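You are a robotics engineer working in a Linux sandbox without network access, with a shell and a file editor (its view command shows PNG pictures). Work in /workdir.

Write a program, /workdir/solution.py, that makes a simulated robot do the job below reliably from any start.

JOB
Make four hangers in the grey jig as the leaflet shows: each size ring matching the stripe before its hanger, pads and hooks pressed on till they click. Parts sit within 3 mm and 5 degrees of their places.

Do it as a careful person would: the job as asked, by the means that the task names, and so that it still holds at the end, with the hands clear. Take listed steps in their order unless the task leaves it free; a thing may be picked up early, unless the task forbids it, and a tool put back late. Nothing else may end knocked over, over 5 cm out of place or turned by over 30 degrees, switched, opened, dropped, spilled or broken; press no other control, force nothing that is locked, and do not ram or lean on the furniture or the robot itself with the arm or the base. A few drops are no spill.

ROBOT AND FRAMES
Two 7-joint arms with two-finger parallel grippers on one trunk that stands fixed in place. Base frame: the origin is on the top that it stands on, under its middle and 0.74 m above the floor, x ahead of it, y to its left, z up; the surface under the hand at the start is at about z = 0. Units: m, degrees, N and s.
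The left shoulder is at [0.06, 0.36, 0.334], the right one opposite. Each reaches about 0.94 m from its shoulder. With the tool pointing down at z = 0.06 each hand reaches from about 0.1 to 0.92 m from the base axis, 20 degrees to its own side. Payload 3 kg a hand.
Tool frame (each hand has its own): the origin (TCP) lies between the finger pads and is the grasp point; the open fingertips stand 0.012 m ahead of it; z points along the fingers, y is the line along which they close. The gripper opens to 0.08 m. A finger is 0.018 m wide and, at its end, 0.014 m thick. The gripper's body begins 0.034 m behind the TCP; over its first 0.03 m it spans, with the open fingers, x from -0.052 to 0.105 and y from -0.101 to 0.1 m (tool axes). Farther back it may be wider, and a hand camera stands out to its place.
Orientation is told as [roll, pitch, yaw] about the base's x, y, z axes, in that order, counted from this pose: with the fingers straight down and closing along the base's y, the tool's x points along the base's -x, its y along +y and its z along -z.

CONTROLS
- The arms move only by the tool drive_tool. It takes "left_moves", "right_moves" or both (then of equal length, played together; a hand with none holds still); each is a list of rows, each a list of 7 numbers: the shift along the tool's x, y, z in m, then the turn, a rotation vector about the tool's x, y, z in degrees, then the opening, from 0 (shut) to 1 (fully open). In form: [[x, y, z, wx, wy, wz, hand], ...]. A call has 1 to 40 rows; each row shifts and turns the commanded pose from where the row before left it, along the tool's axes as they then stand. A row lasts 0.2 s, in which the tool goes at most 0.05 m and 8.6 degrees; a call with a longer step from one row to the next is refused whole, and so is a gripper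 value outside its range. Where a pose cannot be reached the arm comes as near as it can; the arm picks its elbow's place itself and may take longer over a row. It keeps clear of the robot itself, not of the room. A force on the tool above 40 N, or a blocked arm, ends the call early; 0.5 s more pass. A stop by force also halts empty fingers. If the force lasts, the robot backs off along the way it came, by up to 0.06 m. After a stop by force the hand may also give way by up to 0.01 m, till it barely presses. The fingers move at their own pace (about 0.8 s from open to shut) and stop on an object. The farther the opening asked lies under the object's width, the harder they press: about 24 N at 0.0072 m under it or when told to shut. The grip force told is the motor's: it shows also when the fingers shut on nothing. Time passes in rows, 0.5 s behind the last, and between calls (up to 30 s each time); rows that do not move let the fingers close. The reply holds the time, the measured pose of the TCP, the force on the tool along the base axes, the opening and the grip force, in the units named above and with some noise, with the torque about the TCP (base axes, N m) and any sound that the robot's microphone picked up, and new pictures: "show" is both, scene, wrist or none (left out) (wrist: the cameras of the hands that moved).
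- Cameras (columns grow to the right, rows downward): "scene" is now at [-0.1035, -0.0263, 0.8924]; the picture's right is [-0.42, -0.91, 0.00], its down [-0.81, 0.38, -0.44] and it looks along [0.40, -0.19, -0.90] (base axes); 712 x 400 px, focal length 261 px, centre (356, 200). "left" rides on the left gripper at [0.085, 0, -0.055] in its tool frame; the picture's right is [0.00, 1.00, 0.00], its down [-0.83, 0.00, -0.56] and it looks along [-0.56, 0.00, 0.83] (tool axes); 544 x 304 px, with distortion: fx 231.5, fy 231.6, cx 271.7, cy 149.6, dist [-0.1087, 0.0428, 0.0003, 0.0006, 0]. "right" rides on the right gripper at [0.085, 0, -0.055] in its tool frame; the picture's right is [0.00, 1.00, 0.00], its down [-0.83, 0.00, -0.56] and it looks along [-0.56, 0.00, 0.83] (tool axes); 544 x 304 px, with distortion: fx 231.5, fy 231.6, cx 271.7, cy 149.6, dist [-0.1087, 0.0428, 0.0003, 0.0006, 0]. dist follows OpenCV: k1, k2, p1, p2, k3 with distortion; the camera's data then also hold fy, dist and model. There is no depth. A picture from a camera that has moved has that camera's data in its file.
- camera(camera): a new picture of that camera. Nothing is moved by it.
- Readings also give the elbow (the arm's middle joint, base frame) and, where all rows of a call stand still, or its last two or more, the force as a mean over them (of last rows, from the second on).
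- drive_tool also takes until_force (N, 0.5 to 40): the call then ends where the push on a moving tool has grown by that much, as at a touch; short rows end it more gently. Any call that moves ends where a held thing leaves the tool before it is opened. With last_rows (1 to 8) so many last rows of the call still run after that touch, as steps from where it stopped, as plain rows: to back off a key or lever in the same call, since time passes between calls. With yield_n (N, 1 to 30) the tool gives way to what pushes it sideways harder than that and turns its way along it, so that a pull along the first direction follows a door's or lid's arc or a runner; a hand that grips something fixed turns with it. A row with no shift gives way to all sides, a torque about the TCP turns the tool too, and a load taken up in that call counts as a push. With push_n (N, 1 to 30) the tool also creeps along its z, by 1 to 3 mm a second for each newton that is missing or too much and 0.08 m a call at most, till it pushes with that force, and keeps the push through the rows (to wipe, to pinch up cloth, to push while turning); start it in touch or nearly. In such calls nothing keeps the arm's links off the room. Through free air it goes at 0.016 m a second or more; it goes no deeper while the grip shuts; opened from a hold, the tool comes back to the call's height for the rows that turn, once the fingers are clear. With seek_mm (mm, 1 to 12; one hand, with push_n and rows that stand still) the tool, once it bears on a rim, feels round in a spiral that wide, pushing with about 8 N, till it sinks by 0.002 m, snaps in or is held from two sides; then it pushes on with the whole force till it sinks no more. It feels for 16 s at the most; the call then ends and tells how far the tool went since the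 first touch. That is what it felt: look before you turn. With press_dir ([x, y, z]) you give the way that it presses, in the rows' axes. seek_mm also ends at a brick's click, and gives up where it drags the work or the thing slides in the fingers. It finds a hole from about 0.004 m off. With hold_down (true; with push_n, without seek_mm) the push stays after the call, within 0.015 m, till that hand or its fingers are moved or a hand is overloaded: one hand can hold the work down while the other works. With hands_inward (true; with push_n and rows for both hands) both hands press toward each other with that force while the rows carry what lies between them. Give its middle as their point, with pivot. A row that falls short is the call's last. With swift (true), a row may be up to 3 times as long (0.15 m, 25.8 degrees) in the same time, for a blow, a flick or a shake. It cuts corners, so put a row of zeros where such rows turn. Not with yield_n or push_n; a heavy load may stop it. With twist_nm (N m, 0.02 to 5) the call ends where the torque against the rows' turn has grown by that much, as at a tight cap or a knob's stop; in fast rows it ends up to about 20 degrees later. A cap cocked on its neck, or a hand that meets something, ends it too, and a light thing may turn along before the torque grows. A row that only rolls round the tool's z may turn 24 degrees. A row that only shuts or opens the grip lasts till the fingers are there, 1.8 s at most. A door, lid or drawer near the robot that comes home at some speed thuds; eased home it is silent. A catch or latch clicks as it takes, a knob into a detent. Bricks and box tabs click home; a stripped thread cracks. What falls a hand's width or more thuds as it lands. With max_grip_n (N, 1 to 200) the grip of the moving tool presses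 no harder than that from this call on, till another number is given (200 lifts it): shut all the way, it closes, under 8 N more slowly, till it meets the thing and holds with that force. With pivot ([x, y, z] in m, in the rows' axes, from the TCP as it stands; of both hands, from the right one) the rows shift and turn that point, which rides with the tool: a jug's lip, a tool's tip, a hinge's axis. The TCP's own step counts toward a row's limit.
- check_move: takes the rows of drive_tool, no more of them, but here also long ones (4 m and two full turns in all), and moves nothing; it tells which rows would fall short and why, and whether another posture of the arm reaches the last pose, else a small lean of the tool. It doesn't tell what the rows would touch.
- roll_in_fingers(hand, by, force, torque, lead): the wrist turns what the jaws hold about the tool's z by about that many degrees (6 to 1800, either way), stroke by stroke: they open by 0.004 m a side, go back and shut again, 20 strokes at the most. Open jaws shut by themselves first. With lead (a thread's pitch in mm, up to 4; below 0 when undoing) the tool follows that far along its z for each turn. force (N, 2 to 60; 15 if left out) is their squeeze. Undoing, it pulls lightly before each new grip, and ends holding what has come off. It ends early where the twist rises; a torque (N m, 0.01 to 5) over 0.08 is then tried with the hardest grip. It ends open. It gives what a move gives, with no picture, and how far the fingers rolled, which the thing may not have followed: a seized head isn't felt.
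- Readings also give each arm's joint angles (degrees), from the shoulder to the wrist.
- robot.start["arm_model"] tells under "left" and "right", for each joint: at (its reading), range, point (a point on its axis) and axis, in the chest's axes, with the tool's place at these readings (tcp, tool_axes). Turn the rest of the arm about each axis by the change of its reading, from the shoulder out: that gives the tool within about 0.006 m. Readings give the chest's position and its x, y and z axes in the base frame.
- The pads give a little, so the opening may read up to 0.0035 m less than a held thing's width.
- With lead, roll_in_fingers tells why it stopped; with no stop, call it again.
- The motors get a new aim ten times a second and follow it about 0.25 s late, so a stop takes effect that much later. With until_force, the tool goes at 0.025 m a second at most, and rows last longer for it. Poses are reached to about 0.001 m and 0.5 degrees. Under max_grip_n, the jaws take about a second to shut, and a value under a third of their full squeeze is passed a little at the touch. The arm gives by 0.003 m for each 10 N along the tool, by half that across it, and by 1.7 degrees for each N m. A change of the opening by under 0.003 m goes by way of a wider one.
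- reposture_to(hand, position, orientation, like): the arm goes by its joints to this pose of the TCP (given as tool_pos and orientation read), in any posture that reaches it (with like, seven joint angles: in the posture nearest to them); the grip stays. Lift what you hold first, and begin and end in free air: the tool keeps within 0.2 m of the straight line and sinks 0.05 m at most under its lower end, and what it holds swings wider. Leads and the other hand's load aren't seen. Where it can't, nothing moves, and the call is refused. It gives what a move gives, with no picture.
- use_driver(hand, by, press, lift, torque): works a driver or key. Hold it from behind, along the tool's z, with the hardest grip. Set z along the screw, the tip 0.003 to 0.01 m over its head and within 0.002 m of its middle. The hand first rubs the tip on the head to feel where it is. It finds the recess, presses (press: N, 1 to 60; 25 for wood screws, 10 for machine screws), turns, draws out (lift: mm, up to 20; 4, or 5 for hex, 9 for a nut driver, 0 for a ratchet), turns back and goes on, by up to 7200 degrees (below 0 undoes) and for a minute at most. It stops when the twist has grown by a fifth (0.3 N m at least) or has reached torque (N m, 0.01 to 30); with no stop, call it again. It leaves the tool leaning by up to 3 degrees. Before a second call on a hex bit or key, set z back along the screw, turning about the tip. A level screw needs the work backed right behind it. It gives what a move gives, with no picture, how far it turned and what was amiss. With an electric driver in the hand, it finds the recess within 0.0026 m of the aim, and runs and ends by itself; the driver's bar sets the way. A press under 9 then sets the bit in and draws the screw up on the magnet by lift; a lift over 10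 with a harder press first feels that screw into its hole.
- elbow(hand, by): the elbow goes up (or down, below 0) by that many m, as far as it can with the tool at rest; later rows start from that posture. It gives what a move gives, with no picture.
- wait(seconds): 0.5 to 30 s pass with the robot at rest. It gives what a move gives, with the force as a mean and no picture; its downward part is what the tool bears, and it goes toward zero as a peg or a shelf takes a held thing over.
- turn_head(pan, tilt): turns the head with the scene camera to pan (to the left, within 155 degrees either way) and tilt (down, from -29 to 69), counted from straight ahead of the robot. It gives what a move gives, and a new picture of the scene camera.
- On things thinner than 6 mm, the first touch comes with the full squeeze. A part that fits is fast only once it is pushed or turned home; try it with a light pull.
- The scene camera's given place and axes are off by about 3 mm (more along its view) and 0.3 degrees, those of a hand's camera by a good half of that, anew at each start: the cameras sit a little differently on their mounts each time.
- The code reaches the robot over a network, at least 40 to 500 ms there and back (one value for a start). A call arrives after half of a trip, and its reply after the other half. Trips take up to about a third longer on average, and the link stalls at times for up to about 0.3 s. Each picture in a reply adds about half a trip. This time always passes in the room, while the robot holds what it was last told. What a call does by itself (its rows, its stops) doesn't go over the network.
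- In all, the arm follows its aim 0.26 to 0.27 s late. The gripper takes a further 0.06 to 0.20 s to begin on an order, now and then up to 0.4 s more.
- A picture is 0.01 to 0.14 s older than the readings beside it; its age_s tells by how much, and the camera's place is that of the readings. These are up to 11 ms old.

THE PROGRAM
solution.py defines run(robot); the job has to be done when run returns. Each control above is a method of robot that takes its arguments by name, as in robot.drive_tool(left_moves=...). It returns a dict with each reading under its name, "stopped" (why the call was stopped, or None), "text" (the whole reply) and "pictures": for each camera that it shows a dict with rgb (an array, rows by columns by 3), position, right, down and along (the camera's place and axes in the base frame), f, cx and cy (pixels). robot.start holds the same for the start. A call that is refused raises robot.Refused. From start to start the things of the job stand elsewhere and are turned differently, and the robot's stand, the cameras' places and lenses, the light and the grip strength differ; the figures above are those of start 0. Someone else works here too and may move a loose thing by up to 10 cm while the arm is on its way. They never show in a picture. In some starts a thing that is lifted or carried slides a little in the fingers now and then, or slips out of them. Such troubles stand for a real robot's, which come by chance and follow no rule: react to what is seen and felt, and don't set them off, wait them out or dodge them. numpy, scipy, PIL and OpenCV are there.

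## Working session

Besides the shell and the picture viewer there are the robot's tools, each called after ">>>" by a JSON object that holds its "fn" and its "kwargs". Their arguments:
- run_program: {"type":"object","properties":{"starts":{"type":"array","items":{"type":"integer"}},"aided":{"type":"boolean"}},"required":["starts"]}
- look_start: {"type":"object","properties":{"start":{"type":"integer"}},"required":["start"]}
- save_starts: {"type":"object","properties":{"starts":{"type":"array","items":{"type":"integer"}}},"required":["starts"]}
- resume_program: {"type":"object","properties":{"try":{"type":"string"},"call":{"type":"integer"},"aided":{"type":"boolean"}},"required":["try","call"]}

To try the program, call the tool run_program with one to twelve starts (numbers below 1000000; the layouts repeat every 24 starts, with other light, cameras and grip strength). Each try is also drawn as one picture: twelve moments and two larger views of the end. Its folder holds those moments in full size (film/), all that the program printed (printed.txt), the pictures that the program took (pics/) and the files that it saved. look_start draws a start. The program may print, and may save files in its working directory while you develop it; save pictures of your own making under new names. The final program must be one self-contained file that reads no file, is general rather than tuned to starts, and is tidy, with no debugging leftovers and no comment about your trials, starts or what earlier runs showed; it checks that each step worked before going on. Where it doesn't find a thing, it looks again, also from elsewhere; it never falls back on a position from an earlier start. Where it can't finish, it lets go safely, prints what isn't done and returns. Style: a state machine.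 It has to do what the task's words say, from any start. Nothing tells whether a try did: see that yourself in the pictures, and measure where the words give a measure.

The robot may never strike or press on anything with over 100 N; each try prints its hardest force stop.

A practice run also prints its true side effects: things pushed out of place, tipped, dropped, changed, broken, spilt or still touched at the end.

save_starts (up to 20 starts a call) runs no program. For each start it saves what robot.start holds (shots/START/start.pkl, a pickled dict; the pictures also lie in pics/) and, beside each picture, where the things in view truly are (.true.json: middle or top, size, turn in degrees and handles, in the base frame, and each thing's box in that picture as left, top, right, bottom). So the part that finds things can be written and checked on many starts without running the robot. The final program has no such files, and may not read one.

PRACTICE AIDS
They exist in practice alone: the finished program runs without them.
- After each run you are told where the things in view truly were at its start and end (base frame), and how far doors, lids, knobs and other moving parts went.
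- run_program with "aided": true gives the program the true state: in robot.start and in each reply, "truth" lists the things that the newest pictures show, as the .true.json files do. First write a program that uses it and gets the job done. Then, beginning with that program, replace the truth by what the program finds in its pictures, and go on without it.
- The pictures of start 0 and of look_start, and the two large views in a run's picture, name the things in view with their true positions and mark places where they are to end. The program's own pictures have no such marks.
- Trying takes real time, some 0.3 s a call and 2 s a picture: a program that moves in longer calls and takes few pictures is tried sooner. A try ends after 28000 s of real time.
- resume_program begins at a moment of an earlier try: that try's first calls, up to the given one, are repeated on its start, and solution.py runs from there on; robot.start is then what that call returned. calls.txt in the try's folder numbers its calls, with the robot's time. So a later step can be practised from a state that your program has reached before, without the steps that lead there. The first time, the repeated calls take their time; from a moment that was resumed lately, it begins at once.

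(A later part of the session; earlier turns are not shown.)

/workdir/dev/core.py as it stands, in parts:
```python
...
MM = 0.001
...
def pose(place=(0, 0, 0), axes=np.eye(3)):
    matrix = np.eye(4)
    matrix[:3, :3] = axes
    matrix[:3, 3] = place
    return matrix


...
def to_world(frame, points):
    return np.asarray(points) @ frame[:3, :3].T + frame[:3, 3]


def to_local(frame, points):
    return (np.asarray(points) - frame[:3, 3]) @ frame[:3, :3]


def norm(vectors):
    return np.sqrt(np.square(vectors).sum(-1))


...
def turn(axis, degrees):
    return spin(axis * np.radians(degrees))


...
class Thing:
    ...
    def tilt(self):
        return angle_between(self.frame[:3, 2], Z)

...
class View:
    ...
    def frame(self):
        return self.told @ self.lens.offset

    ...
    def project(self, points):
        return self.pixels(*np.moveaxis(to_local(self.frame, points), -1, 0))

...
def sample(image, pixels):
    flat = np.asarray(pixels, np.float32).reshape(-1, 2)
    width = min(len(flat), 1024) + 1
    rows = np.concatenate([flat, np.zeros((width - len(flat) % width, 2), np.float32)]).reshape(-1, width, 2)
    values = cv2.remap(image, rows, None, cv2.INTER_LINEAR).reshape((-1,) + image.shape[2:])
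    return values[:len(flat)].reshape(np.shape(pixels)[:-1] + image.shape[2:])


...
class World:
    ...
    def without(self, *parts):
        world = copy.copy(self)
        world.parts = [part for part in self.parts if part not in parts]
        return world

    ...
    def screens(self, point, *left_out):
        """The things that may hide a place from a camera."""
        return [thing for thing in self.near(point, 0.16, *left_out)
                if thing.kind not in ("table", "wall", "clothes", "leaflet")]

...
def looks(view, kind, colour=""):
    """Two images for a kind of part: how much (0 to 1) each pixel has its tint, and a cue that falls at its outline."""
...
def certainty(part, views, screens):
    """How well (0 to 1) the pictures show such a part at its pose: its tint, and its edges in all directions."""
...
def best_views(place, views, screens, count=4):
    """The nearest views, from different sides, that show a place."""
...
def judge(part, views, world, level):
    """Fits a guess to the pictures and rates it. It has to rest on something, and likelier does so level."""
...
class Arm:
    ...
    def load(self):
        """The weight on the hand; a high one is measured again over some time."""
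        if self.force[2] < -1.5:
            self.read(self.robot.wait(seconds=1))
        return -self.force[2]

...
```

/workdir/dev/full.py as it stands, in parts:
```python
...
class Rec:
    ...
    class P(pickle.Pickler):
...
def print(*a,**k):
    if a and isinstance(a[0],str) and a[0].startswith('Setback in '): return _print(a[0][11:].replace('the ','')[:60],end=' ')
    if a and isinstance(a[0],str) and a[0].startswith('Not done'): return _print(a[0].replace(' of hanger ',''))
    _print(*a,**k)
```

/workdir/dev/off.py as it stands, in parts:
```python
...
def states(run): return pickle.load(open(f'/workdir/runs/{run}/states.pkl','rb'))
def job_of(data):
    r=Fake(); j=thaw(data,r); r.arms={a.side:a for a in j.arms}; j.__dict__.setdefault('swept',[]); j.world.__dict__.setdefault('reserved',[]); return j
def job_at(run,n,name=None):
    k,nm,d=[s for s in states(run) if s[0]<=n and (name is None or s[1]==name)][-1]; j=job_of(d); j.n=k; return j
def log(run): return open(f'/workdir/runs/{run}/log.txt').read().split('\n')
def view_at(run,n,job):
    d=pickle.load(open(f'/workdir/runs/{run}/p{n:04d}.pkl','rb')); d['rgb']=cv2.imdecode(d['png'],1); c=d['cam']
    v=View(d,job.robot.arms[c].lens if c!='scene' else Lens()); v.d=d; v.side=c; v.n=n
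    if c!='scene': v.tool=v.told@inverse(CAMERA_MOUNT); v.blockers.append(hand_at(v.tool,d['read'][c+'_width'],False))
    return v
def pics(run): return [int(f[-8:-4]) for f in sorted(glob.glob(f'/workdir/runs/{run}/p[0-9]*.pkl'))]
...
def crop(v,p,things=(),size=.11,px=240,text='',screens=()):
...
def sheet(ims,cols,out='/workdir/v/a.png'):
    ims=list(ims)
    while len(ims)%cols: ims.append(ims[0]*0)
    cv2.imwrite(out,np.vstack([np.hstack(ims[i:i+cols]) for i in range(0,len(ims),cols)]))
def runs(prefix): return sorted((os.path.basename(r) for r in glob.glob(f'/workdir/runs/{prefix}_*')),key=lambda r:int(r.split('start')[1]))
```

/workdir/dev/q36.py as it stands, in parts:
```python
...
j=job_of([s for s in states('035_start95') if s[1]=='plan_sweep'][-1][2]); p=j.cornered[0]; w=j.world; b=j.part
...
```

>>> {"fn": "run_program", "kwargs": {"starts": [120,121,125,127,129,130,134,138], "aided": true}}

```text
start 120: the program ran to its end; ended at 1891 s after 915 calls; force stops 0; side effects: none; picture: runs/042_start120/film.png
truly, at the start (base frame, m): white hanger body middle [0.302, 0.145, 0.051], turned -90.0 degrees; yellow size ring middle [0.199, 0.141, 0.006], turned -90.0 degrees; white hanger body middle [0.346, 0.145, 0.051], turned -90.0 degrees; red size ring middle [0.167, 0.002, 0.006], turned 124.0 degrees; white hanger body middle [0.39, 0.145, 0.051], turned -90.0 degrees; green size ring middle [0.211, 0.271, 0.01], turned 31.0 degrees; white hanger body middle [0.434, 0.145, 0.051], turned -90.0 degrees; blue size ring middle [0.25, 0.04, 0.014], turned 93.0 degrees; grey shoulder pad middle [0.178, -0.25, 0.009], turned -15.0 degrees; black swivel hook middle [0.312, -0.342, 0.043], turned 19.0 degrees; grey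 shoulder pad middle [0.284, -0.695, 0.009], turned 0.0 degrees; grey shoulder pad middle [0.164, -0.144, 0.009], turned -17.0 degrees; black swivel hook middle [0.39, -0.68, 0.035], turned -46.0 degrees; grey shoulder pad middle [0.356, -0.498, 0.017], turned 60.0 degrees; grey shoulder pad middle [0.182, -0.312, 0.009], turned 52.0 degrees; grey shoulder pad middle [0.312, -0.413, 0.017], turned -44.0 degrees
truly, at the end (base frame, m): white hanger body middle [0.251, -0.159, 0.055], turned -90.0 degrees; yellow size ring middle [0.199, 0.141, 0.006], turned -90.0 degrees; white hanger body middle [0.307, -0.16, 0.055], turned -90.0 degrees; red size ring middle [0.167, 0.002, 0.006], turned 124.0 degrees; white hanger body middle [0.363, -0.159, 0.055], turned -90.0 degrees; green size ring middle [0.211, 0.271, 0.01], turned 30.0 degrees; white hanger body middle [0.419, -0.16, 0.055], turned -90.0 degrees; blue size ring middle [0.25, 0.04, 0.014], turned 93.0 degrees; grey shoulder pad middle [0.363, -0.059, 0.039], turned -90.0 degrees; grey shoulder pad middle [0.307, -0.26, 0.039], turned -90.0 degrees; black swivel hook middle [0.312, -0.342, 0.043], turned 19.0 degrees; grey shoulder pad middle [0.419, -0.06, 0.039], turned -90.0 degrees; grey shoulder pad middle [0.386, -0.086, 0.023], turned -89.0 degrees; black swivel hook middle [0.39, -0.68, 0.035], turned -46.0 degrees; grey shoulder pad middle [0.363, -0.259, 0.039], turned 90.0 degrees; grey shoulder pad middle [0.307, -0.06, 0.039], turned 90.0 degrees
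[72] sweep pad [119] sweep pad DROP pad [253] [253] carry: pad slipped out of fingers [265] inspect: no pad is to be seen where it was [316] inspect: no pad is to be seen where it was [326] inspect: no pad is to be seen where it was [335] stage pad t10 [343] pick: fingers did not close on pad as planned [355] inspect: no pad is to be seen where it was [362] stage pad t0 [387] carry: right arm has no free path [388] stage pad t0 [456] stage pad t0 [467] carry: stopped (right hand): held thing left tool; commanded [477] inspect: no pad is to be seen where it was [484] stage pad t90 [507] stage pad t0 [547] inspect: no pad is to be seen where it was [556] inspect: no pad is to be seen where it was [581] pick: fingers did not close on pad as planned [594] stage pad t114 [604] pick: fingers did not close on pad as planned [616] stage pad t98 [626] pick: fingers did not close on pad as planned [653] pick: fingers did not close on pad as planned [664] inspect: no pad is to be seen where it was [798] inspect: no pad is to be seen where it was Not done: pad4, ring1, ring2, ring3, ring4, hook1, hook2, hook3, hook4
calls 915 real 1928 cpu 451

start 121: the program ran to its end; ended at 1546 s after 729 calls; force stops 0; side effects: none; picture: runs/042_start121/film.png
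truly, at the start (base frame, m): white hanger body middle [0.302, 0.445, 0.051], turned -90.0 degrees; white hanger body middle [0.346, 0.445, 0.051], turned -90.0 degrees; white hanger body middle [0.39, 0.445, 0.051], turned -90.0 degrees; green size ring middle [0.152, 0.143, 0.006], turned 102.0 degrees; white hanger body middle [0.434, 0.445, 0.051], turned -90.0 degrees; blue size ring middle [0.296, 0.604, 0.006], turned 8.0 degrees; grey shoulder pad middle [0.357, -0.172, 0.017], turned 29.0 degrees; grey shoulder pad middle [0.453, -0.253, 0.014], turned 12.0 degrees; black swivel hook middle [0.333, -0.352, 0.035], turned -165.0 degrees; grey shoulder pad middle [0.316, -0.091, 0.017], turned -17.0 degrees; grey shoulder pad middle [0.189, -0.125, 0.009], turned 71.0 degrees; black swivel hook middle [0.305, -0.256, 0.043], turned -112.0 degrees; grey shoulder pad middle [0.17, -0.047, 0.009], turned -124.0 degrees; grey shoulder pad middle [0.455, -0.039, 0.011], turned -101.0 degrees; black swivel hook middle [0.381, -0.252, 0.043], turned 85.0 degrees; grey shoulder pad middle [0.438, -0.129, 0.017], turned -40.0 degrees
truly, at the end (base frame, m): white hanger body middle [0.251, 0.139, 0.055], turned -90.0 degrees; white hanger body middle [0.307, 0.139, 0.055], turned -90.0 degrees; red size ring middle [0.211, 0.43, 0.01], turned -87.0 degrees; white hanger body middle [0.363, 0.139, 0.055], turned -90.0 degrees; green size ring middle [0.152, 0.143, 0.006], turned 102.0 degrees; white hanger body middle [0.418, 0.139, 0.055], turned -90.0 degrees; blue size ring middle [0.296, 0.604, 0.006], turned 8.0 degrees; grey shoulder pad middle [0.362, 0.239, 0.039], turned 90.0 degrees; grey shoulder pad middle [0.288, 0.066, 0.021], turned 82.0 degrees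; black swivel hook middle [0.333, -0.352, 0.035], turned -165.0 degrees; grey shoulder pad middle [0.419, 0.039, 0.039], turned -90.0 degrees; grey shoulder pad middle [0.251, 0.039, 0.039], turned -90.0 degrees; black swivel hook middle [0.32, -0.19, 0.043], turned -90.0 degrees; grey shoulder pad middle [0.418, 0.239, 0.039], turned -90.0 degrees; grey shoulder pad middle [0.307, 0.039, 0.039], turned 91.0 degrees; black swivel hook middle [0.381, -0.252, 0.043], turned 85.0 degrees
[164] pick: pad is not where it was [173] inspect: no pad is to be seen where it was [280] stage hook t0 [309] stage pad t90 [339] stage pad t90 [351] [351] carry: pad slipped out of fingers DROP pad [403] [403] carry: pad slipped out of fingers [415] inspect: no pad is to be seen where it was [423] inspect: no pad is to be seen where it was [497] stage hook t0 [529] stage hook t0 [708] stage pad t129 [715] pick: pad is not where it was [728] inspect: no pad is to be seen where it was Not done: pad4, ring1, ring2, ring3, ring4, hook1, hook2, hook3, hook4
calls 729 real 1556 cpu 282

start 125: the program ran to its end; ended at 1751 s after 817 calls; force stops 0; side effects: none; picture: runs/042_start125/film.png
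truly, at the start (base frame, m): white hanger body middle [0.302, 0.345, 0.051], turned -90.0 degrees; yellow size ring middle [0.487, 0.355, 0.01], turned -90.0 degrees; white hanger body middle [0.346, 0.345, 0.051], turned -90.0 degrees; white hanger body middle [0.39, 0.345, 0.051], turned -90.0 degrees; green size ring middle [0.181, -0.028, 0.006], turned -37.0 degrees; white hanger body middle [0.434, 0.345, 0.051], turned -90.0 degrees; blue size ring middle [0.243, 0.243, 0.014], turned 93.0 degrees; grey shoulder pad middle [0.359, -0.193, 0.017], turned 66.0 degrees; grey shoulder pad middle [0.281, -0.475, 0.009], turned 37.0 degrees; black swivel hook middle [0.083, -0.04, 0.035], turned 130.0 degrees; grey shoulder pad middle [0.25, -0.338, 0.017], turned -3.0 degrees; grey shoulder pad middle [0.15, -0.164, 0.009], turned 52.0 degrees; black swivel hook middle [0.467, -0.233, 0.035], turned -28.0 degrees; grey shoulder pad middle [0.35, -0.323, 0.017], turned -10.0 degrees; black swivel hook middle [0.425, -0.476, 0.035], turned -53.0 degrees; grey shoulder pad middle [0.338, -0.384, 0.017], turned -110.0 degrees
truly, at the end (base frame, m): white hanger body middle [0.251, 0.04, 0.055], turned 90.0 degrees; yellow size ring middle [0.487, 0.355, 0.01], turned -90.0 degrees; white hanger body middle [0.307, 0.04, 0.055], turned -90.0 degrees; red size ring middle [0.153, 0.516, 0.006], turned -147.0 degrees; white hanger body middle [0.363, 0.04, 0.055], turned -90.0 degrees; green size ring middle [0.181, -0.028, 0.006], turned -37.0 degrees; white hanger body middle [0.419, 0.04, 0.055], turned -90.0 degrees; blue size ring middle [0.243, 0.243, 0.014], turned 93.0 degrees; grey shoulder pad middle [0.363, -0.06, 0.039], turned 91.0 degrees; grey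 shoulder pad middle [0.307, 0.14, 0.039], turned 90.0 degrees; black swivel hook middle [0.083, -0.04, 0.035], turned 130.0 degrees; grey shoulder pad middle [0.363, 0.14, 0.039], turned 90.0 degrees; grey shoulder pad middle [0.419, 0.14, 0.039], turned 90.0 degrees; black swivel hook middle [0.467, -0.233, 0.035], turned -28.0 degrees; grey shoulder pad middle [0.419, -0.06, 0.039], turned -90.0 degrees; grey shoulder pad middle [0.307, -0.06, 0.039], turned -90.0 degrees
[68] sweep ring [145] stage pad t0 [173] sweep hook [249] pick: pad is not where it was [266] pick: right hand met something DROP pad [343] [343] carry: pad slipped out of fingers [356] inspect: no pad is to be seen where it was [364] inspect: no pad is to be seen where it was [457] insert: pad of hanger 3 did not go home [459] stage pad t1 [546] inspect: no pad is to be seen where it was [613] stage pad t24 Not done: pad4, ring1, ring2, ring3, ring4, hook1, hook2, hook3, hook4
calls 817 real 1812 cpu 370

start 127: the program ran to its end; ended at 1082 s after 623 calls; force stops 0; side effects: none; picture: runs/042_start127/film.png
truly, at the start (base frame, m): white hanger body middle [0.295, 0.449, 0.051], turned -92.0 degrees; white hanger body middle [0.339, 0.447, 0.051], turned -92.0 degrees; white hanger body middle [0.383, 0.446, 0.051], turned -92.0 degrees; white hanger body middle [0.427, 0.445, 0.051], turned -92.0 degrees; blue size ring middle [0.22, 0.341, 0.014], turned 116.0 degrees; grey shoulder pad middle [0.148, -0.145, 0.009], turned 114.0 degrees; grey shoulder pad middle [0.071, -0.166, 0.009], turned -147.0 degrees; black swivel hook middle [0.111, 0.157, 0.035], turned -76.0 degrees; grey shoulder pad middle [0.47, -0.288, 0.009], turned 64.0 degrees; grey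 shoulder pad middle [0.422, -0.19, 0.017], turned -55.0 degrees; black swivel hook middle [0.376, -0.356, 0.035], turned -30.0 degrees; grey shoulder pad middle [0.326, -0.191, 0.017], turned -98.0 degrees; grey shoulder pad middle [0.428, -0.055, 0.017], turned -15.0 degrees; black swivel hook middle [0.361, -0.268, 0.043], turned 99.0 degrees; grey shoulder pad middle [0.259, -0.139, 0.017], turned -55.0 degrees; grey shoulder pad middle [0.372, -0.145, 0.017], turned -94.0 degrees
truly, at the end (base frame, m): white hanger body middle [0.251, 0.14, 0.055], turned 90.0 degrees; yellow size ring middle [0.121, 0.565, 0.006], turned 4.0 degrees; white hanger body middle [0.307, 0.14, 0.055], turned -90.0 degrees; red size ring middle [0.219, 0.596, 0.011], turned -73.0 degrees; white hanger body middle [0.363, 0.14, 0.055], turned -90.0 degrees; green size ring middle [0.149, 0.517, 0.006], turned -147.0 degrees; white hanger body middle [0.419, 0.14, 0.055], turned -90.0 degrees; blue size ring middle [0.22, 0.341, 0.014], turned 116.0 degrees; grey shoulder pad middle [0.363, 0.24, 0.039], turned -90.0 degrees; grey shoulder pad middle [0.363, 0.04, 0.039], turned 91.0 degrees; black swivel hook middle [0.111, 0.157, 0.035], turned -76.0 degrees; grey shoulder pad middle [0.307, 0.24, 0.039], turned 91.0 degrees; grey shoulder pad middle [0.307, 0.04, 0.039], turned -89.0 degrees; black swivel hook middle [0.376, -0.356, 0.035], turned -30.0 degrees; grey shoulder pad middle [0.419, 0.04, 0.039], turned -90.0 degrees; black swivel hook middle [0.361, -0.268, 0.043], turned 98.0 degrees
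[126] sweep ring [248] stage pad t0 DROP pad [332] [332] carry: pad slipped out of fingers [344] inspect: no pad is to be seen where it was [352] inspect: no pad is to be seen where it was [360] inspect: no pad is to be seen where it was [424] stage pad t0 Not done: pad4, ring1, ring2, ring3, ring4, hook1, hook2, hook3, hook4
calls 623 real 1203 cpu 244

start 129: the program ran to its end; ended at 1347 s after 611 calls; force stops 0; side effects: none; picture: runs/042_start129/film.png
truly, at the start (base frame, m): white hanger body middle [0.302, 0.345, 0.051], turned -90.0 degrees; yellow size ring middle [0.132, 0.129, 0.006], turned 105.0 degrees; white hanger body middle [0.346, 0.345, 0.051], turned -90.0 degrees; red size ring middle [0.213, 0.307, 0.011], turned -159.0 degrees; white hanger body middle [0.39, 0.345, 0.051], turned -90.0 degrees; green size ring middle [0.214, 0.231, 0.011], turned -114.0 degrees; white hanger body middle [0.434, 0.345, 0.051], turned -90.0 degrees; grey shoulder pad middle [0.156, 0.033, 0.009], turned -173.0 degrees; grey shoulder pad middle [0.252, -0.488, 0.009], turned 102.0 degrees; black swivel hook middle [0.454, -0.282, 0.035], turned 57.0 degrees; grey shoulder pad middle [0.47, -0.22, 0.009], turned -144.0 degrees; grey shoulder pad middle [0.259, -0.315, 0.017], turned 180.0 degrees; black swivel hook middle [0.461, -0.443, 0.035], turned 29.0 degrees; grey shoulder pad middle [0.415, -0.138, 0.017], turned -35.0 degrees; grey shoulder pad middle [0.345, -0.481, 0.009], turned 31.0 degrees; black swivel hook middle [0.175, -0.161, 0.035], turned -25.0 degrees
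truly, at the end (base frame, m): white hanger body middle [0.247, 0.039, 0.055], turned -90.0 degrees; yellow size ring middle [0.132, 0.129, 0.006], turned 105.0 degrees; white hanger body middle [0.307, 0.04, 0.055], turned -90.0 degrees; red size ring middle [0.212, 0.306, 0.011], turned -160.0 degrees; white hanger body middle [0.363, 0.04, 0.055], turned -90.0 degrees; green size ring middle [0.214, 0.23, 0.011], turned -114.0 degrees; white hanger body middle [0.419, 0.04, 0.055], turned -90.0 degrees; blue size ring middle [0.227, 0.495, 0.006], turned 69.0 degrees; grey shoulder pad middle [0.419, 0.14, 0.039], turned -90.0 degrees; grey shoulder pad middle [0.363, -0.06, 0.039], turned 90.0 degrees; black swivel hook middle [0.454, -0.282, 0.035], turned 57.0 degrees; grey shoulder pad middle [0.307, 0.14, 0.039], turned -90.0 degrees; grey shoulder pad middle [0.249, -0.061, 0.039], turned 91.0 degrees; black swivel hook middle [0.461, -0.443, 0.035], turned 29.0 degrees; grey shoulder pad middle [0.278, 0.116, 0.026], turned -2.0 degrees; grey shoulder pad middle [0.363, 0.14, 0.039], turned 90.0 degrees
[158] stage pad t0 [336] stage pad t0 DROP pad [372] [372] carry: pad slipped out of fingers [385] inspect: no pad is to be seen where it was [393] inspect: no pad is to be seen where it was [436] stage pad t0 Not done: pad4, ring1, ring2, ring3, ring4, hook1, hook2, hook3, hook4
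calls 611 real 1383 cpu 217

start 130: the program ran to its end; ended at 1414 s after 767 calls; force stops 0; side effects: none; picture: runs/042_start130/film.png
truly, at the start (base frame, m): white hanger body middle [0.302, 0.245, 0.051], turned -90.0 degrees; yellow size ring middle [0.181, 0.243, 0.006], turned -141.0 degrees; white hanger body middle [0.346, 0.245, 0.051], turned -90.0 degrees; red size ring middle [0.476, 0.192, 0.012], turned 115.0 degrees; white hanger body middle [0.39, 0.245, 0.051], turned -90.0 degrees; green size ring middle [0.148, 0.095, 0.006], turned 156.0 degrees; white hanger body middle [0.434, 0.245, 0.051], turned -90.0 degrees; blue size ring middle [0.192, 0.3, 0.006], turned -126.0 degrees; grey shoulder pad middle [0.452, -0.415, 0.014], turned 33.0 degrees; grey shoulder pad middle [0.376, -0.5, 0.017], turned 35.0 degrees; grey shoulder pad middle [0.464, -0.485, 0.009], turned -24.0 degrees; grey shoulder pad middle [0.256, -0.269, 0.017], turned 118.0 degrees; black swivel hook middle [0.282, -0.55, 0.035], turned 7.0 degrees; grey shoulder pad middle [0.159, -0.245, 0.009], turned -90.0 degrees; grey shoulder pad middle [0.175, -0.312, 0.009], turned -40.0 degrees; black swivel hook middle [0.361, -0.396, 0.043], turned -172.0 degrees
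truly, at the end (base frame, m): white hanger body middle [0.251, -0.06, 0.055], turned 90.0 degrees; yellow size ring middle [0.181, 0.243, 0.006], turned -141.0 degrees; white hanger body middle [0.307, -0.06, 0.055], turned -90.0 degrees; white hanger body middle [0.363, -0.06, 0.055], turned -90.0 degrees; green size ring middle [0.148, 0.095, 0.006], turned 156.0 degrees; white hanger body middle [0.419, -0.059, 0.055], turned -90.0 degrees; blue size ring middle [0.192, 0.3, 0.006], turned -126.0 degrees; grey shoulder pad middle [0.307, -0.16, 0.039], turned 90.0 degrees; grey shoulder pad middle [0.363, -0.16, 0.039], turned 90.0 degrees; black swivel hook middle [0.339, -0.288, 0.043], turned 135.0 degrees; grey shoulder pad middle [0.307, 0.04, 0.039], turned -90.0 degrees; grey shoulder pad middle [0.419, 0.041, 0.039], turned 90.0 degrees; black swivel hook middle [0.282, -0.55, 0.035], turned 7.0 degrees; grey shoulder pad middle [0.336, 0.015, 0.021], turned -90.0 degrees; grey shoulder pad middle [0.419, -0.159, 0.039], turned -90.0 degrees; black swivel hook middle [0.319, 0.212, 0.043], turned -179.0 degrees
[127] stage hook t0 [153] sweep pad DROP pad [244] [244] carry: pad slipped out of fingers [254] inspect: no pad is to be seen where it was [295] stage pad t0 [390] stage pad t0 [455] inspect: no pad is to be seen where it was [517] stage hook t0 [543] stage pad t12 [615] inspect: no pad is to be seen where it was [623] inspect: no pad is to be seen where it was Not done: pad4, ring1, ring2, ring3, ring4, hook1, hook2, hook3, hook4
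calls 767 real 1606 cpu 327

start 134: the program ran to its end; ended at 2649 s after 1468 calls; force stops 0; side effects: none; picture: runs/042_start134/film.png
truly, at the start (base frame, m): white hanger body middle [0.302, 0.345, 0.051], turned -90.0 degrees; yellow size ring middle [0.482, 0.355, 0.006], turned -65.0 degrees; white hanger body middle [0.346, 0.345, 0.051], turned -90.0 degrees; red size ring middle [0.191, 0.339, 0.006], turned -156.0 degrees; white hanger body middle [0.39, 0.345, 0.051], turned -90.0 degrees; green size ring middle [0.188, 0.048, 0.006], turned 57.0 degrees; white hanger body middle [0.434, 0.345, 0.051], turned -90.0 degrees; blue size ring middle [0.262, 0.406, 0.014], turned 46.0 degrees; grey shoulder pad middle [0.449, -0.183, 0.014], turned -1.0 degrees; grey shoulder pad middle [0.162, -0.142, 0.009], turned -155.0 degrees; black swivel hook middle [0.387, -0.447, 0.035], turned 133.0 degrees; grey shoulder pad middle [0.124, -0.066, 0.009], turned 164.0 degrees; black swivel hook middle [0.375, -0.201, 0.043], turned 153.0 degrees; grey shoulder pad middle [0.228, -0.192, 0.017], turned -50.0 degrees; grey shoulder pad middle [0.321, -0.376, 0.017], turned -45.0 degrees; black swivel hook middle [0.31, -0.303, 0.043], turned 168.0 degrees
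truly, at the end (base frame, m): white hanger body middle [0.251, 0.04, 0.055], turned -90.0 degrees; yellow size ring middle [0.251, 0.04, 0.08], turned 143.0 degrees; white hanger body middle [0.307, 0.04, 0.055], turned -90.0 degrees; red size ring middle [0.308, 0.04, 0.08], turned 145.0 degrees; white hanger body middle [0.363, 0.04, 0.055], turned -90.0 degrees; green size ring middle [0.363, 0.039, 0.08], turned 45.0 degrees; white hanger body middle [0.419, 0.04, 0.055], turned -90.0 degrees; blue size ring middle [0.419, 0.04, 0.08], turned 35.0 degrees; grey shoulder pad middle [0.307, -0.06, 0.039], turned 91.0 degrees; grey shoulder pad middle [0.363, 0.14, 0.039], turned -90.0 degrees; black swivel hook middle [0.419, 0.04, 0.121], turned -90.0 degrees; grey shoulder pad middle [0.251, -0.06, 0.039], turned 90.0 degrees; grey shoulder pad middle [0.419, -0.06, 0.039], turned 90.0 degrees; black swivel hook middle [0.307, 0.04, 0.121], turned 90.0 degrees; grey shoulder pad middle [0.251, 0.14, 0.039], turned -90.0 degrees; grey shoulder pad middle [0.419, 0.14, 0.039], turned -90.0 degrees
[69] sweep ring [111] sweep pad [187] stage hook t0 DROP pad [264] [264] carry: pad slipped out of fingers [277] inspect: no pad is to be seen where it was [288] inspect: no pad is to be seen where it was [298] inspect: no pad is to be seen where it was [306] inspect: no pad is to be seen where it was [354] stage pad t14 [362] pick: fingers did not close on pad as planned [372] stage pad t109 [380] pick: fingers did not close on pad as planned [389] inspect: no pad is to be seen where it was [421] insert: pad of hanger 1 did not go home [423] stage pad t2 [490] stage pad t26 [555] inspect: no pad is to be seen where it was [563] stage pad t125 [571] pick: fingers did not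 close on pad as planned [581] stage pad t12 [590] pick: fingers did not close on pad as planned [599] stage pad t16 [607] pick: fingers did not close on pad as planned [616] stage pad t20 [624] pick: fingers did not close on pad as planned [633] stage pad t39 [641] pick: fingers did not close on pad as planned [651] inspect: no pad is to be seen where it was [680] insert: pad of hanger 2 did not go home [682] stage pad t1 [757] stage pad t90 [779] stage pad t0 [843] stage hook t0 [900] stage pad t90 DROP ring [999] [999] carry: ring slipped out of fingers [1040] stage ring t0 [1112] stage ring t0 [1173] pick: right hand met something [1260] stage hook t0 DROP hook [1322] [1322] carry: hook slipped out of fingers [1333] inspect: no hook is to be seen where it was [1380] stage hook t111 [1403] stage hook t96 All four hangers are made.
calls 1468 real 2528 cpu 408

start 138: the program ran to its end; ended at 1430 s after 655 calls; force stops 0; side effects: none; picture: runs/042_start138/film.png
truly, at the start (base frame, m): white hanger body middle [0.302, 0.445, 0.051], turned -90.0 degrees; yellow size ring middle [0.246, 0.308, 0.014], turned 128.0 degrees; white hanger body middle [0.346, 0.445, 0.051], turned -90.0 degrees; white hanger body middle [0.39, 0.445, 0.051], turned -90.0 degrees; green size ring middle [0.184, 0.236, 0.006], turned 135.0 degrees; white hanger body middle [0.434, 0.445, 0.051], turned -90.0 degrees; grey shoulder pad middle [0.281, -0.038, 0.017], turned 59.0 degrees; grey shoulder pad middle [0.474, -0.238, 0.009], turned -129.0 degrees; black swivel hook middle [0.413, -0.075, 0.043], turned 171.0 degrees; grey shoulder pad middle [0.191, -0.175, 0.009], turned 135.0 degrees; grey shoulder pad middle [0.381, -0.176, 0.017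], turned -162.0 degrees; black swivel hook middle [0.423, -0.368, 0.035], turned -1.0 degrees; grey shoulder pad middle [0.478, -0.137, 0.009], turned -109.0 degrees; grey shoulder pad middle [0.278, -0.199, 0.017], turned -150.0 degrees; black swivel hook middle [0.176, -0.062, 0.035], turned 159.0 degrees; grey shoulder pad middle [0.351, -0.061, 0.017], turned -2.0 degrees
truly, at the end (base frame, m): white hanger body middle [0.251, 0.14, 0.055], turned -90.0 degrees; yellow size ring middle [0.247, 0.308, 0.014], turned 128.0 degrees; white hanger body middle [0.307, 0.14, 0.055], turned -90.0 degrees; red size ring middle [0.196, 0.588, 0.006], turned -36.0 degrees; white hanger body middle [0.363, 0.14, 0.055], turned -90.0 degrees; green size ring middle [0.184, 0.236, 0.006], turned 135.0 degrees; white hanger body middle [0.419, 0.14, 0.055], turned -90.0 degrees; blue size ring middle [0.194, 0.539, 0.006], turned 91.0 degrees; grey shoulder pad middle [0.419, 0.24, 0.039], turned 90.0 degrees; grey shoulder pad middle [0.251, 0.04, 0.039], turned -90.0 degrees; black swivel hook middle [0.413, -0.075, 0.043], turned 171.0 degrees; grey shoulder pad middle [0.363, 0.04, 0.039], turned 90.0 degrees; grey shoulder pad middle [0.363, 0.24, 0.039], turned 90.0 degrees; black swivel hook middle [0.423, -0.368, 0.035], turned -1.0 degrees; grey shoulder pad middle [0.307, 0.04, 0.039], turned 90.0 degrees; grey shoulder pad middle [0.419, 0.04, 0.039], turned 90.0 degrees
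DROP pad [206] [206] carry: pad slipped out of fingers [216] inspect: no pad is to be seen where it was [361] inspect: no pad is to be seen where it was [410] stage pad t0 [456] stage pad t0 Not done: pad4, ring1, ring2, ring3, ring4, hook1, hook2, hook3, hook4
calls 655 real 1521 cpu 302
```

```bash
cd /workdir; cat src_041/[a-z]_*.py > solution.py; cat dev/lg.py
```

```text
import sys,re
run,a,b=sys.argv[1],int(sys.argv[2]),int(sys.argv[3]); mode=sys.argv[4] if len(sys.argv)>4 else 'all'; n=0
for l in open(f'/workdir/runs/{run}/log.txt'):
    if l[0].isdigit(): n=int(l.split()[0])
    if not a<=n<=b or 'camer' in l or 'REFUSED' in l or l.startswith(('# choose','# pick >','# carry >','# recover','# set_down','# insert >')): continue
    if mode=='#' and (l[0]!='#' or 'check_hold' in l): continue
    if mode=='d' and ' repos ' in l: continue
    l=re.sub(r'cpu[\d.]+ |\{.until_force.: \d\}|the force on the tool |stopped in row |\(\w+ hand\): ','',l.strip()); l=re.sub(r' +',' ',l).replace(', ',',')
    print((f'{n}' if l[0]=='#' else '')+l[:150])
```

```bash
cd /workdir/dev; export OMP_NUM_THREADS=1 OPENBLAS_NUM_THREADS=1; cat > r4.py <<'E'
from off import *
def drop_n(r,kind):
    n=0
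    for l in log(r):
        if l[:1].isdigit(): n=int(l.split()[0])
        if l.startswith('# DROP '+kind): return n
if __name__=='__main__':
  ims=[]
  for r in runs('042'):
    n=drop_n(r,'pad'); j=job_at(r,n+5); P=[p for p in pics(r) if p>n]; jig=j.world.jig
    T=None
    for p in P[:60]:
        d=pickle.load(open(f'/workdir/runs/{r}/p{p:04d}.pkl','rb'))
        for t in d['truth'] or []:
            if t['name'].endswith('pad') and T is None and not any(norm(q.middle-t['centre'])<.006 for q in j.world.parts if q is not j.part) and not any(norm(s.frame[:3,3]+.009*Z-t['centre'])<.004 for s in j.seats): T=t;pp=p
    if T is None: print(r,'not seen'); continue
    c=np.array(T['centre']); print(r,n,pp,to_local(jig.frame,c).round(3),T['yaw'],T['tilt'],'dropped at',to_local(jig.frame,j.part.middle).round(3))
    V=[view_at(r,p,j) for p in P[:24]]; V=best_views(c,V,j.world.screens(c,j.part),5)
    row=[crop(v,c,size=.13,px=230,text=f'{r[9:]} {v.n}') for v in V]; ims+=row+[row[0]*0]*(5-len(row))
  sheet(ims,5)
E
python r4.py
```

```text
042_start120 253 259 [0.047 0.075 0.028] -83.0 92 dropped at [0.062 0.078 0.021]
042_start121 403 409 [-0.047 -0.073  0.021] 82.0 180 dropped at [-0.07  -0.077  0.021]
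042_start125 343 354 [-0.049  0.084  0.032] -89.0 90 dropped at [-0.07   0.049  0.021]
042_start127 332 338 [-0.01   0.073  0.021] 90.0 180 dropped at [0.018 0.078 0.021]
042_start129 372 378 [-0.049  0.079  0.034] -26.0 112 dropped at [-0.07   0.053  0.021]
042_start130 244 248 [0.002 0.078 0.027] -90.0 19 dropped at [0.    0.081 0.021]
042_start134 264 270 [ 0.051 -0.117  0.043] 69.0 90 dropped at [ 0.07  -0.08   0.021]
042_start138 206 272 [0.085 0.099 0.075] 90.0 1 dropped at [0.071 0.082 0.021]
```

View /workdir/v/a.png

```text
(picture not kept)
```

```bash
cd /workdir/dev; python lg.py 042_start134 1230 1468 '#' | grep -v "lift >" | cut -c1-150
```

```text
1234# inspect > plan hook[ 0.32 -0.249 0.043] yaw-180 tilt0 c0.69 TRUE d[-0.6 -0.6 0.2] yaw-179 tilt0
1234# plan > pick hook[ 0.32 -0.249 0.043] yaw-180 tilt0 c0.69 left w5 open21 roughFalse lean[12,12] -> hook of hanger 2 [0.364 0.04 0.086]
1255# release > choose hook[0.364 0.04 0.121] yaw-90 tilt0 c0.69 TRUE d[55.4 0.2 0.2] yaw-90 tilt0
1260# inspect > plan hook[ 0.471 -0.256 0.035] yaw90 tilt0 c0.70 TRUE d[-89.8 -74.6 8.2] yaw135 tilt0
1260# plan > pick hook[ 0.471 -0.256 0.035] yaw90 tilt0 c0.70 right w16 open54 roughFalse lean[35,35] -> STAGE [ 0.301 -0.19 0.008]
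1276# release > choose hook[ 0.301 -0.19 0.043] yaw45 tilt0 c0.70 TRUE d[ 79.8 -141.1 0.2] yaw135 tilt0
1281# inspect > plan hook[ 0.302 -0.19 0.043] yaw46 tilt0 c0.73 TRUE d[ 79.4 -140.9 0.2] yaw135 tilt0
1281# plan > pick hook[ 0.302 -0.19 0.043] yaw46 tilt0 c0.73 left w5 open21 roughFalse lean[12,12] -> hook of hanger 4 [0.252 0.04 0.086]
1302# release > choose hook[0.252 0.04 0.121] yaw-90 tilt0 c0.73 TRUE d[167.4 0.2 0.2] yaw-90 tilt0
1307# inspect > plan hook[ 0.381 -0.331 0.043] yaw134 tilt0 c0.70 TRUE d[-0.5 -0.3 0.2] yaw135 tilt0
1307# plan > pick hook[ 0.381 -0.331 0.043] yaw134 tilt0 c0.70 right w5 open21 roughFalse lean[12,12] -> hook of hanger 3 [0.308 0.04 0.086]
1322# DROP hook [-0.02 -0.08 0.2119]
1322# TROUBLE carry the hook slipped out of the fingers hook[ 0.315 -0.041 0.186] yaw-90 tilt0 c0.70 TRUE d[103.8 81.1 -65. ] yaw-90 tilt0
1333# TROUBLE inspect no hook is to be seen where it was hook[ 0.315 -0.041 0.047] yaw-90 tilt0 c0.70 TRUE d[ 33.8 -61.9 -22.8] yaw-142 tilt110
1373# search > choose hook[ 0.315 -0.041 0.047] yaw-90 tilt0 c0.70 missing []
1380# inspect > plan hook[ 0.348 -0.102 0.025] yaw-143 tilt111 c0.55 TRUE d[ 0.6 -1.4 -1. ] yaw-142 tilt110
1380# plan > pick hook[ 0.348 -0.102 0.025] yaw-143 tilt111 c0.55 right w39 open55 roughTrue lean[12,25] -> STAGE [ 0.297 -0.185 0.016]
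1397# release > choose hook[ 0.321 -0.21 0.014] yaw-137 tilt96 c0.55 TRUE d[ 27.7 107. 10. ] yaw-142 tilt110
1403# inspect > plan hook[ 0.321 -0.211 0.014] yaw-136 tilt96 c0.70 TRUE d[ 0.8 -0.6 -0. ] yaw-135 tilt96
1403# plan > pick hook[ 0.321 -0.211 0.014] yaw-136 tilt96 c0.70 right w16 open32 roughFalse lean[52,36] -> STAGE [ 0.324 -0.207 0.009]
1422# release > choose hook[ 0.321 -0.21 0.043] yaw135 tilt0 c0.70 TRUE d[ 0.5 -1.5 -28.8] yaw-135 tilt96
1428# inspect > plan hook[ 0.326 -0.206 0.043] yaw-48 tilt0 c0.66 TRUE d[-0.5 -0.6 0.2] yaw132 tilt0
1428# plan > pick hook[ 0.326 -0.206 0.043] yaw-48 tilt0 c0.66 left w5 open21 roughFalse lean[12,12] -> hook of hanger 3 [0.308 0.04 0.086]
1449# release > choose hook[0.308 0.04 0.121] yaw-90 tilt0 c0.66 TRUE d[-0.6 0.2 35.2] yaw90 tilt1
1456# check_jig > [<<run_path>.View object at 0x7f00c9d2d8b0>,<<run_path>.View object at 0x7f00c9dca0d0>,<<run_path>.View object at 0x7f00c9dc8550>] h
1463# check_jig > [<<run_path>.View object at 0x7f00c9dcafd0>,<<run_path>.View object at 0x7f00c9dcb6b0>,<<run_path>.View object at 0x7f00c9e53cf0>] h
1467# final_check > finish hook[0.307 0.04 0.121] yaw-90 tilt0 c0.66
1468# finish > None hook[0.307 0.04 0.121] yaw-90 tilt0 c0.66
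```

```bash
cd /workdir/dev; export OMP_NUM_THREADS=1 OPENBLAS_NUM_THREADS=1; cat > r5.py <<'E'
from off import *
import re
# how often was a hook read the wrong way round?
tot=bad=0
for pre in ('029','033','035','036','037','038','042'):
  for r in runs(pre):
    try: L=log(r)
    except: continue
    for l in L:
        m=re.match(r'# inspect > \w+ cpu\S+ hook\[.*?\] yaw(\S+) tilt(\S+) c(\S+) TRUE d\[(.*?)\] yaw(\S+) tilt(\S+)',l)
        if m and norm(np.array(m.group(4).split(),float))<6:
            tot+=1
            if abs((float(m.group(1))-float(m.group(5))+180)%360-180)>90: bad+=1; print(r,l[:130])
print(tot,bad)
NECK=np.linspace((4,0,31),(13,0,39.6),8)*MM
rows=[]
for r in runs('038')+['042_start134']:
    S=states(r); P=pics(r)
    for (n0,a,_),(n,b,d) in zip(S,S[1:]):
        if a=='inspect' and b=='plan':
            j=job_of(d); h=j.part
            if h.kind!='hook': continue
            V=[view_at(r,p,j) for p in P if n0<p<=n][-3:]; w=j.world.without(h); scr=w.screens(h.middle)
            tw=[judge(replace(h,frame=h.frame@pose(axes=turn(Z,y))),V,w,h.tilt<.1) for y in(0,180)]
            raw=[certainty(replace(h,frame=h.frame@pose(axes=turn(Z,y))),V,scr) for y in(0,180)]
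            cue=[np.mean([np.nan_to_num(sample(looks(v,'hook')[1],v.project(to_world(h.frame,NECK)))-sample(looks(v,'hook')[1],v.project(to_world(h.frame,NECK*(-1,1,1))))).mean() for v in V])]
            rows.append((tw[0].certainty-tw[1].certainty,raw[0]-raw[1],cue[0],h.tilt,r,n))
for k in range(3):
    print('by',k)
    for x in sorted(rows,key=lambda x:x[k])[:5]: print('  %.3f %.3f %.2f t%.0f %s %d'%x)
print(len(rows),np.median([x[:3] for x in rows],0))
E
timeout 570 python r5.py
```

```text
042_start134 # inspect > plan cpu0.6 hook[ 0.326 -0.206  0.043] yaw-48 tilt0 c0.66 TRUE d[-0.5 -0.6  0.2] yaw132 tilt0 
147 1
by 0
  -0.020 -0.021 -0.04 t0 038_start115 788
  -0.014 -0.015 0.04 t0 038_start116 670
  0.012 0.050 0.41 t0 038_start117 206
  0.033 0.043 0.62 t0 042_start134 1307
  0.034 0.028 0.19 t0 038_start112 721
by 1
  -0.020 -0.021 -0.04 t0 038_start115 788
  -0.014 -0.015 0.04 t0 038_start116 670
  0.050 0.022 -0.14 t0 042_start134 1428
  0.034 0.028 0.19 t0 038_start112 721
  0.037 0.040 0.55 t0 038_start105 660
by 2
  0.050 0.022 -0.14 t0 042_start134 1428
  -0.020 -0.021 -0.04 t0 038_start115 788
  -0.014 -0.015 0.04 t0 038_start116 670
  0.034 0.028 0.19 t0 038_start112 721
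  0.120 0.116 0.23 t0 038_start116 768
88 [0.14  0.142 0.82 ]
```

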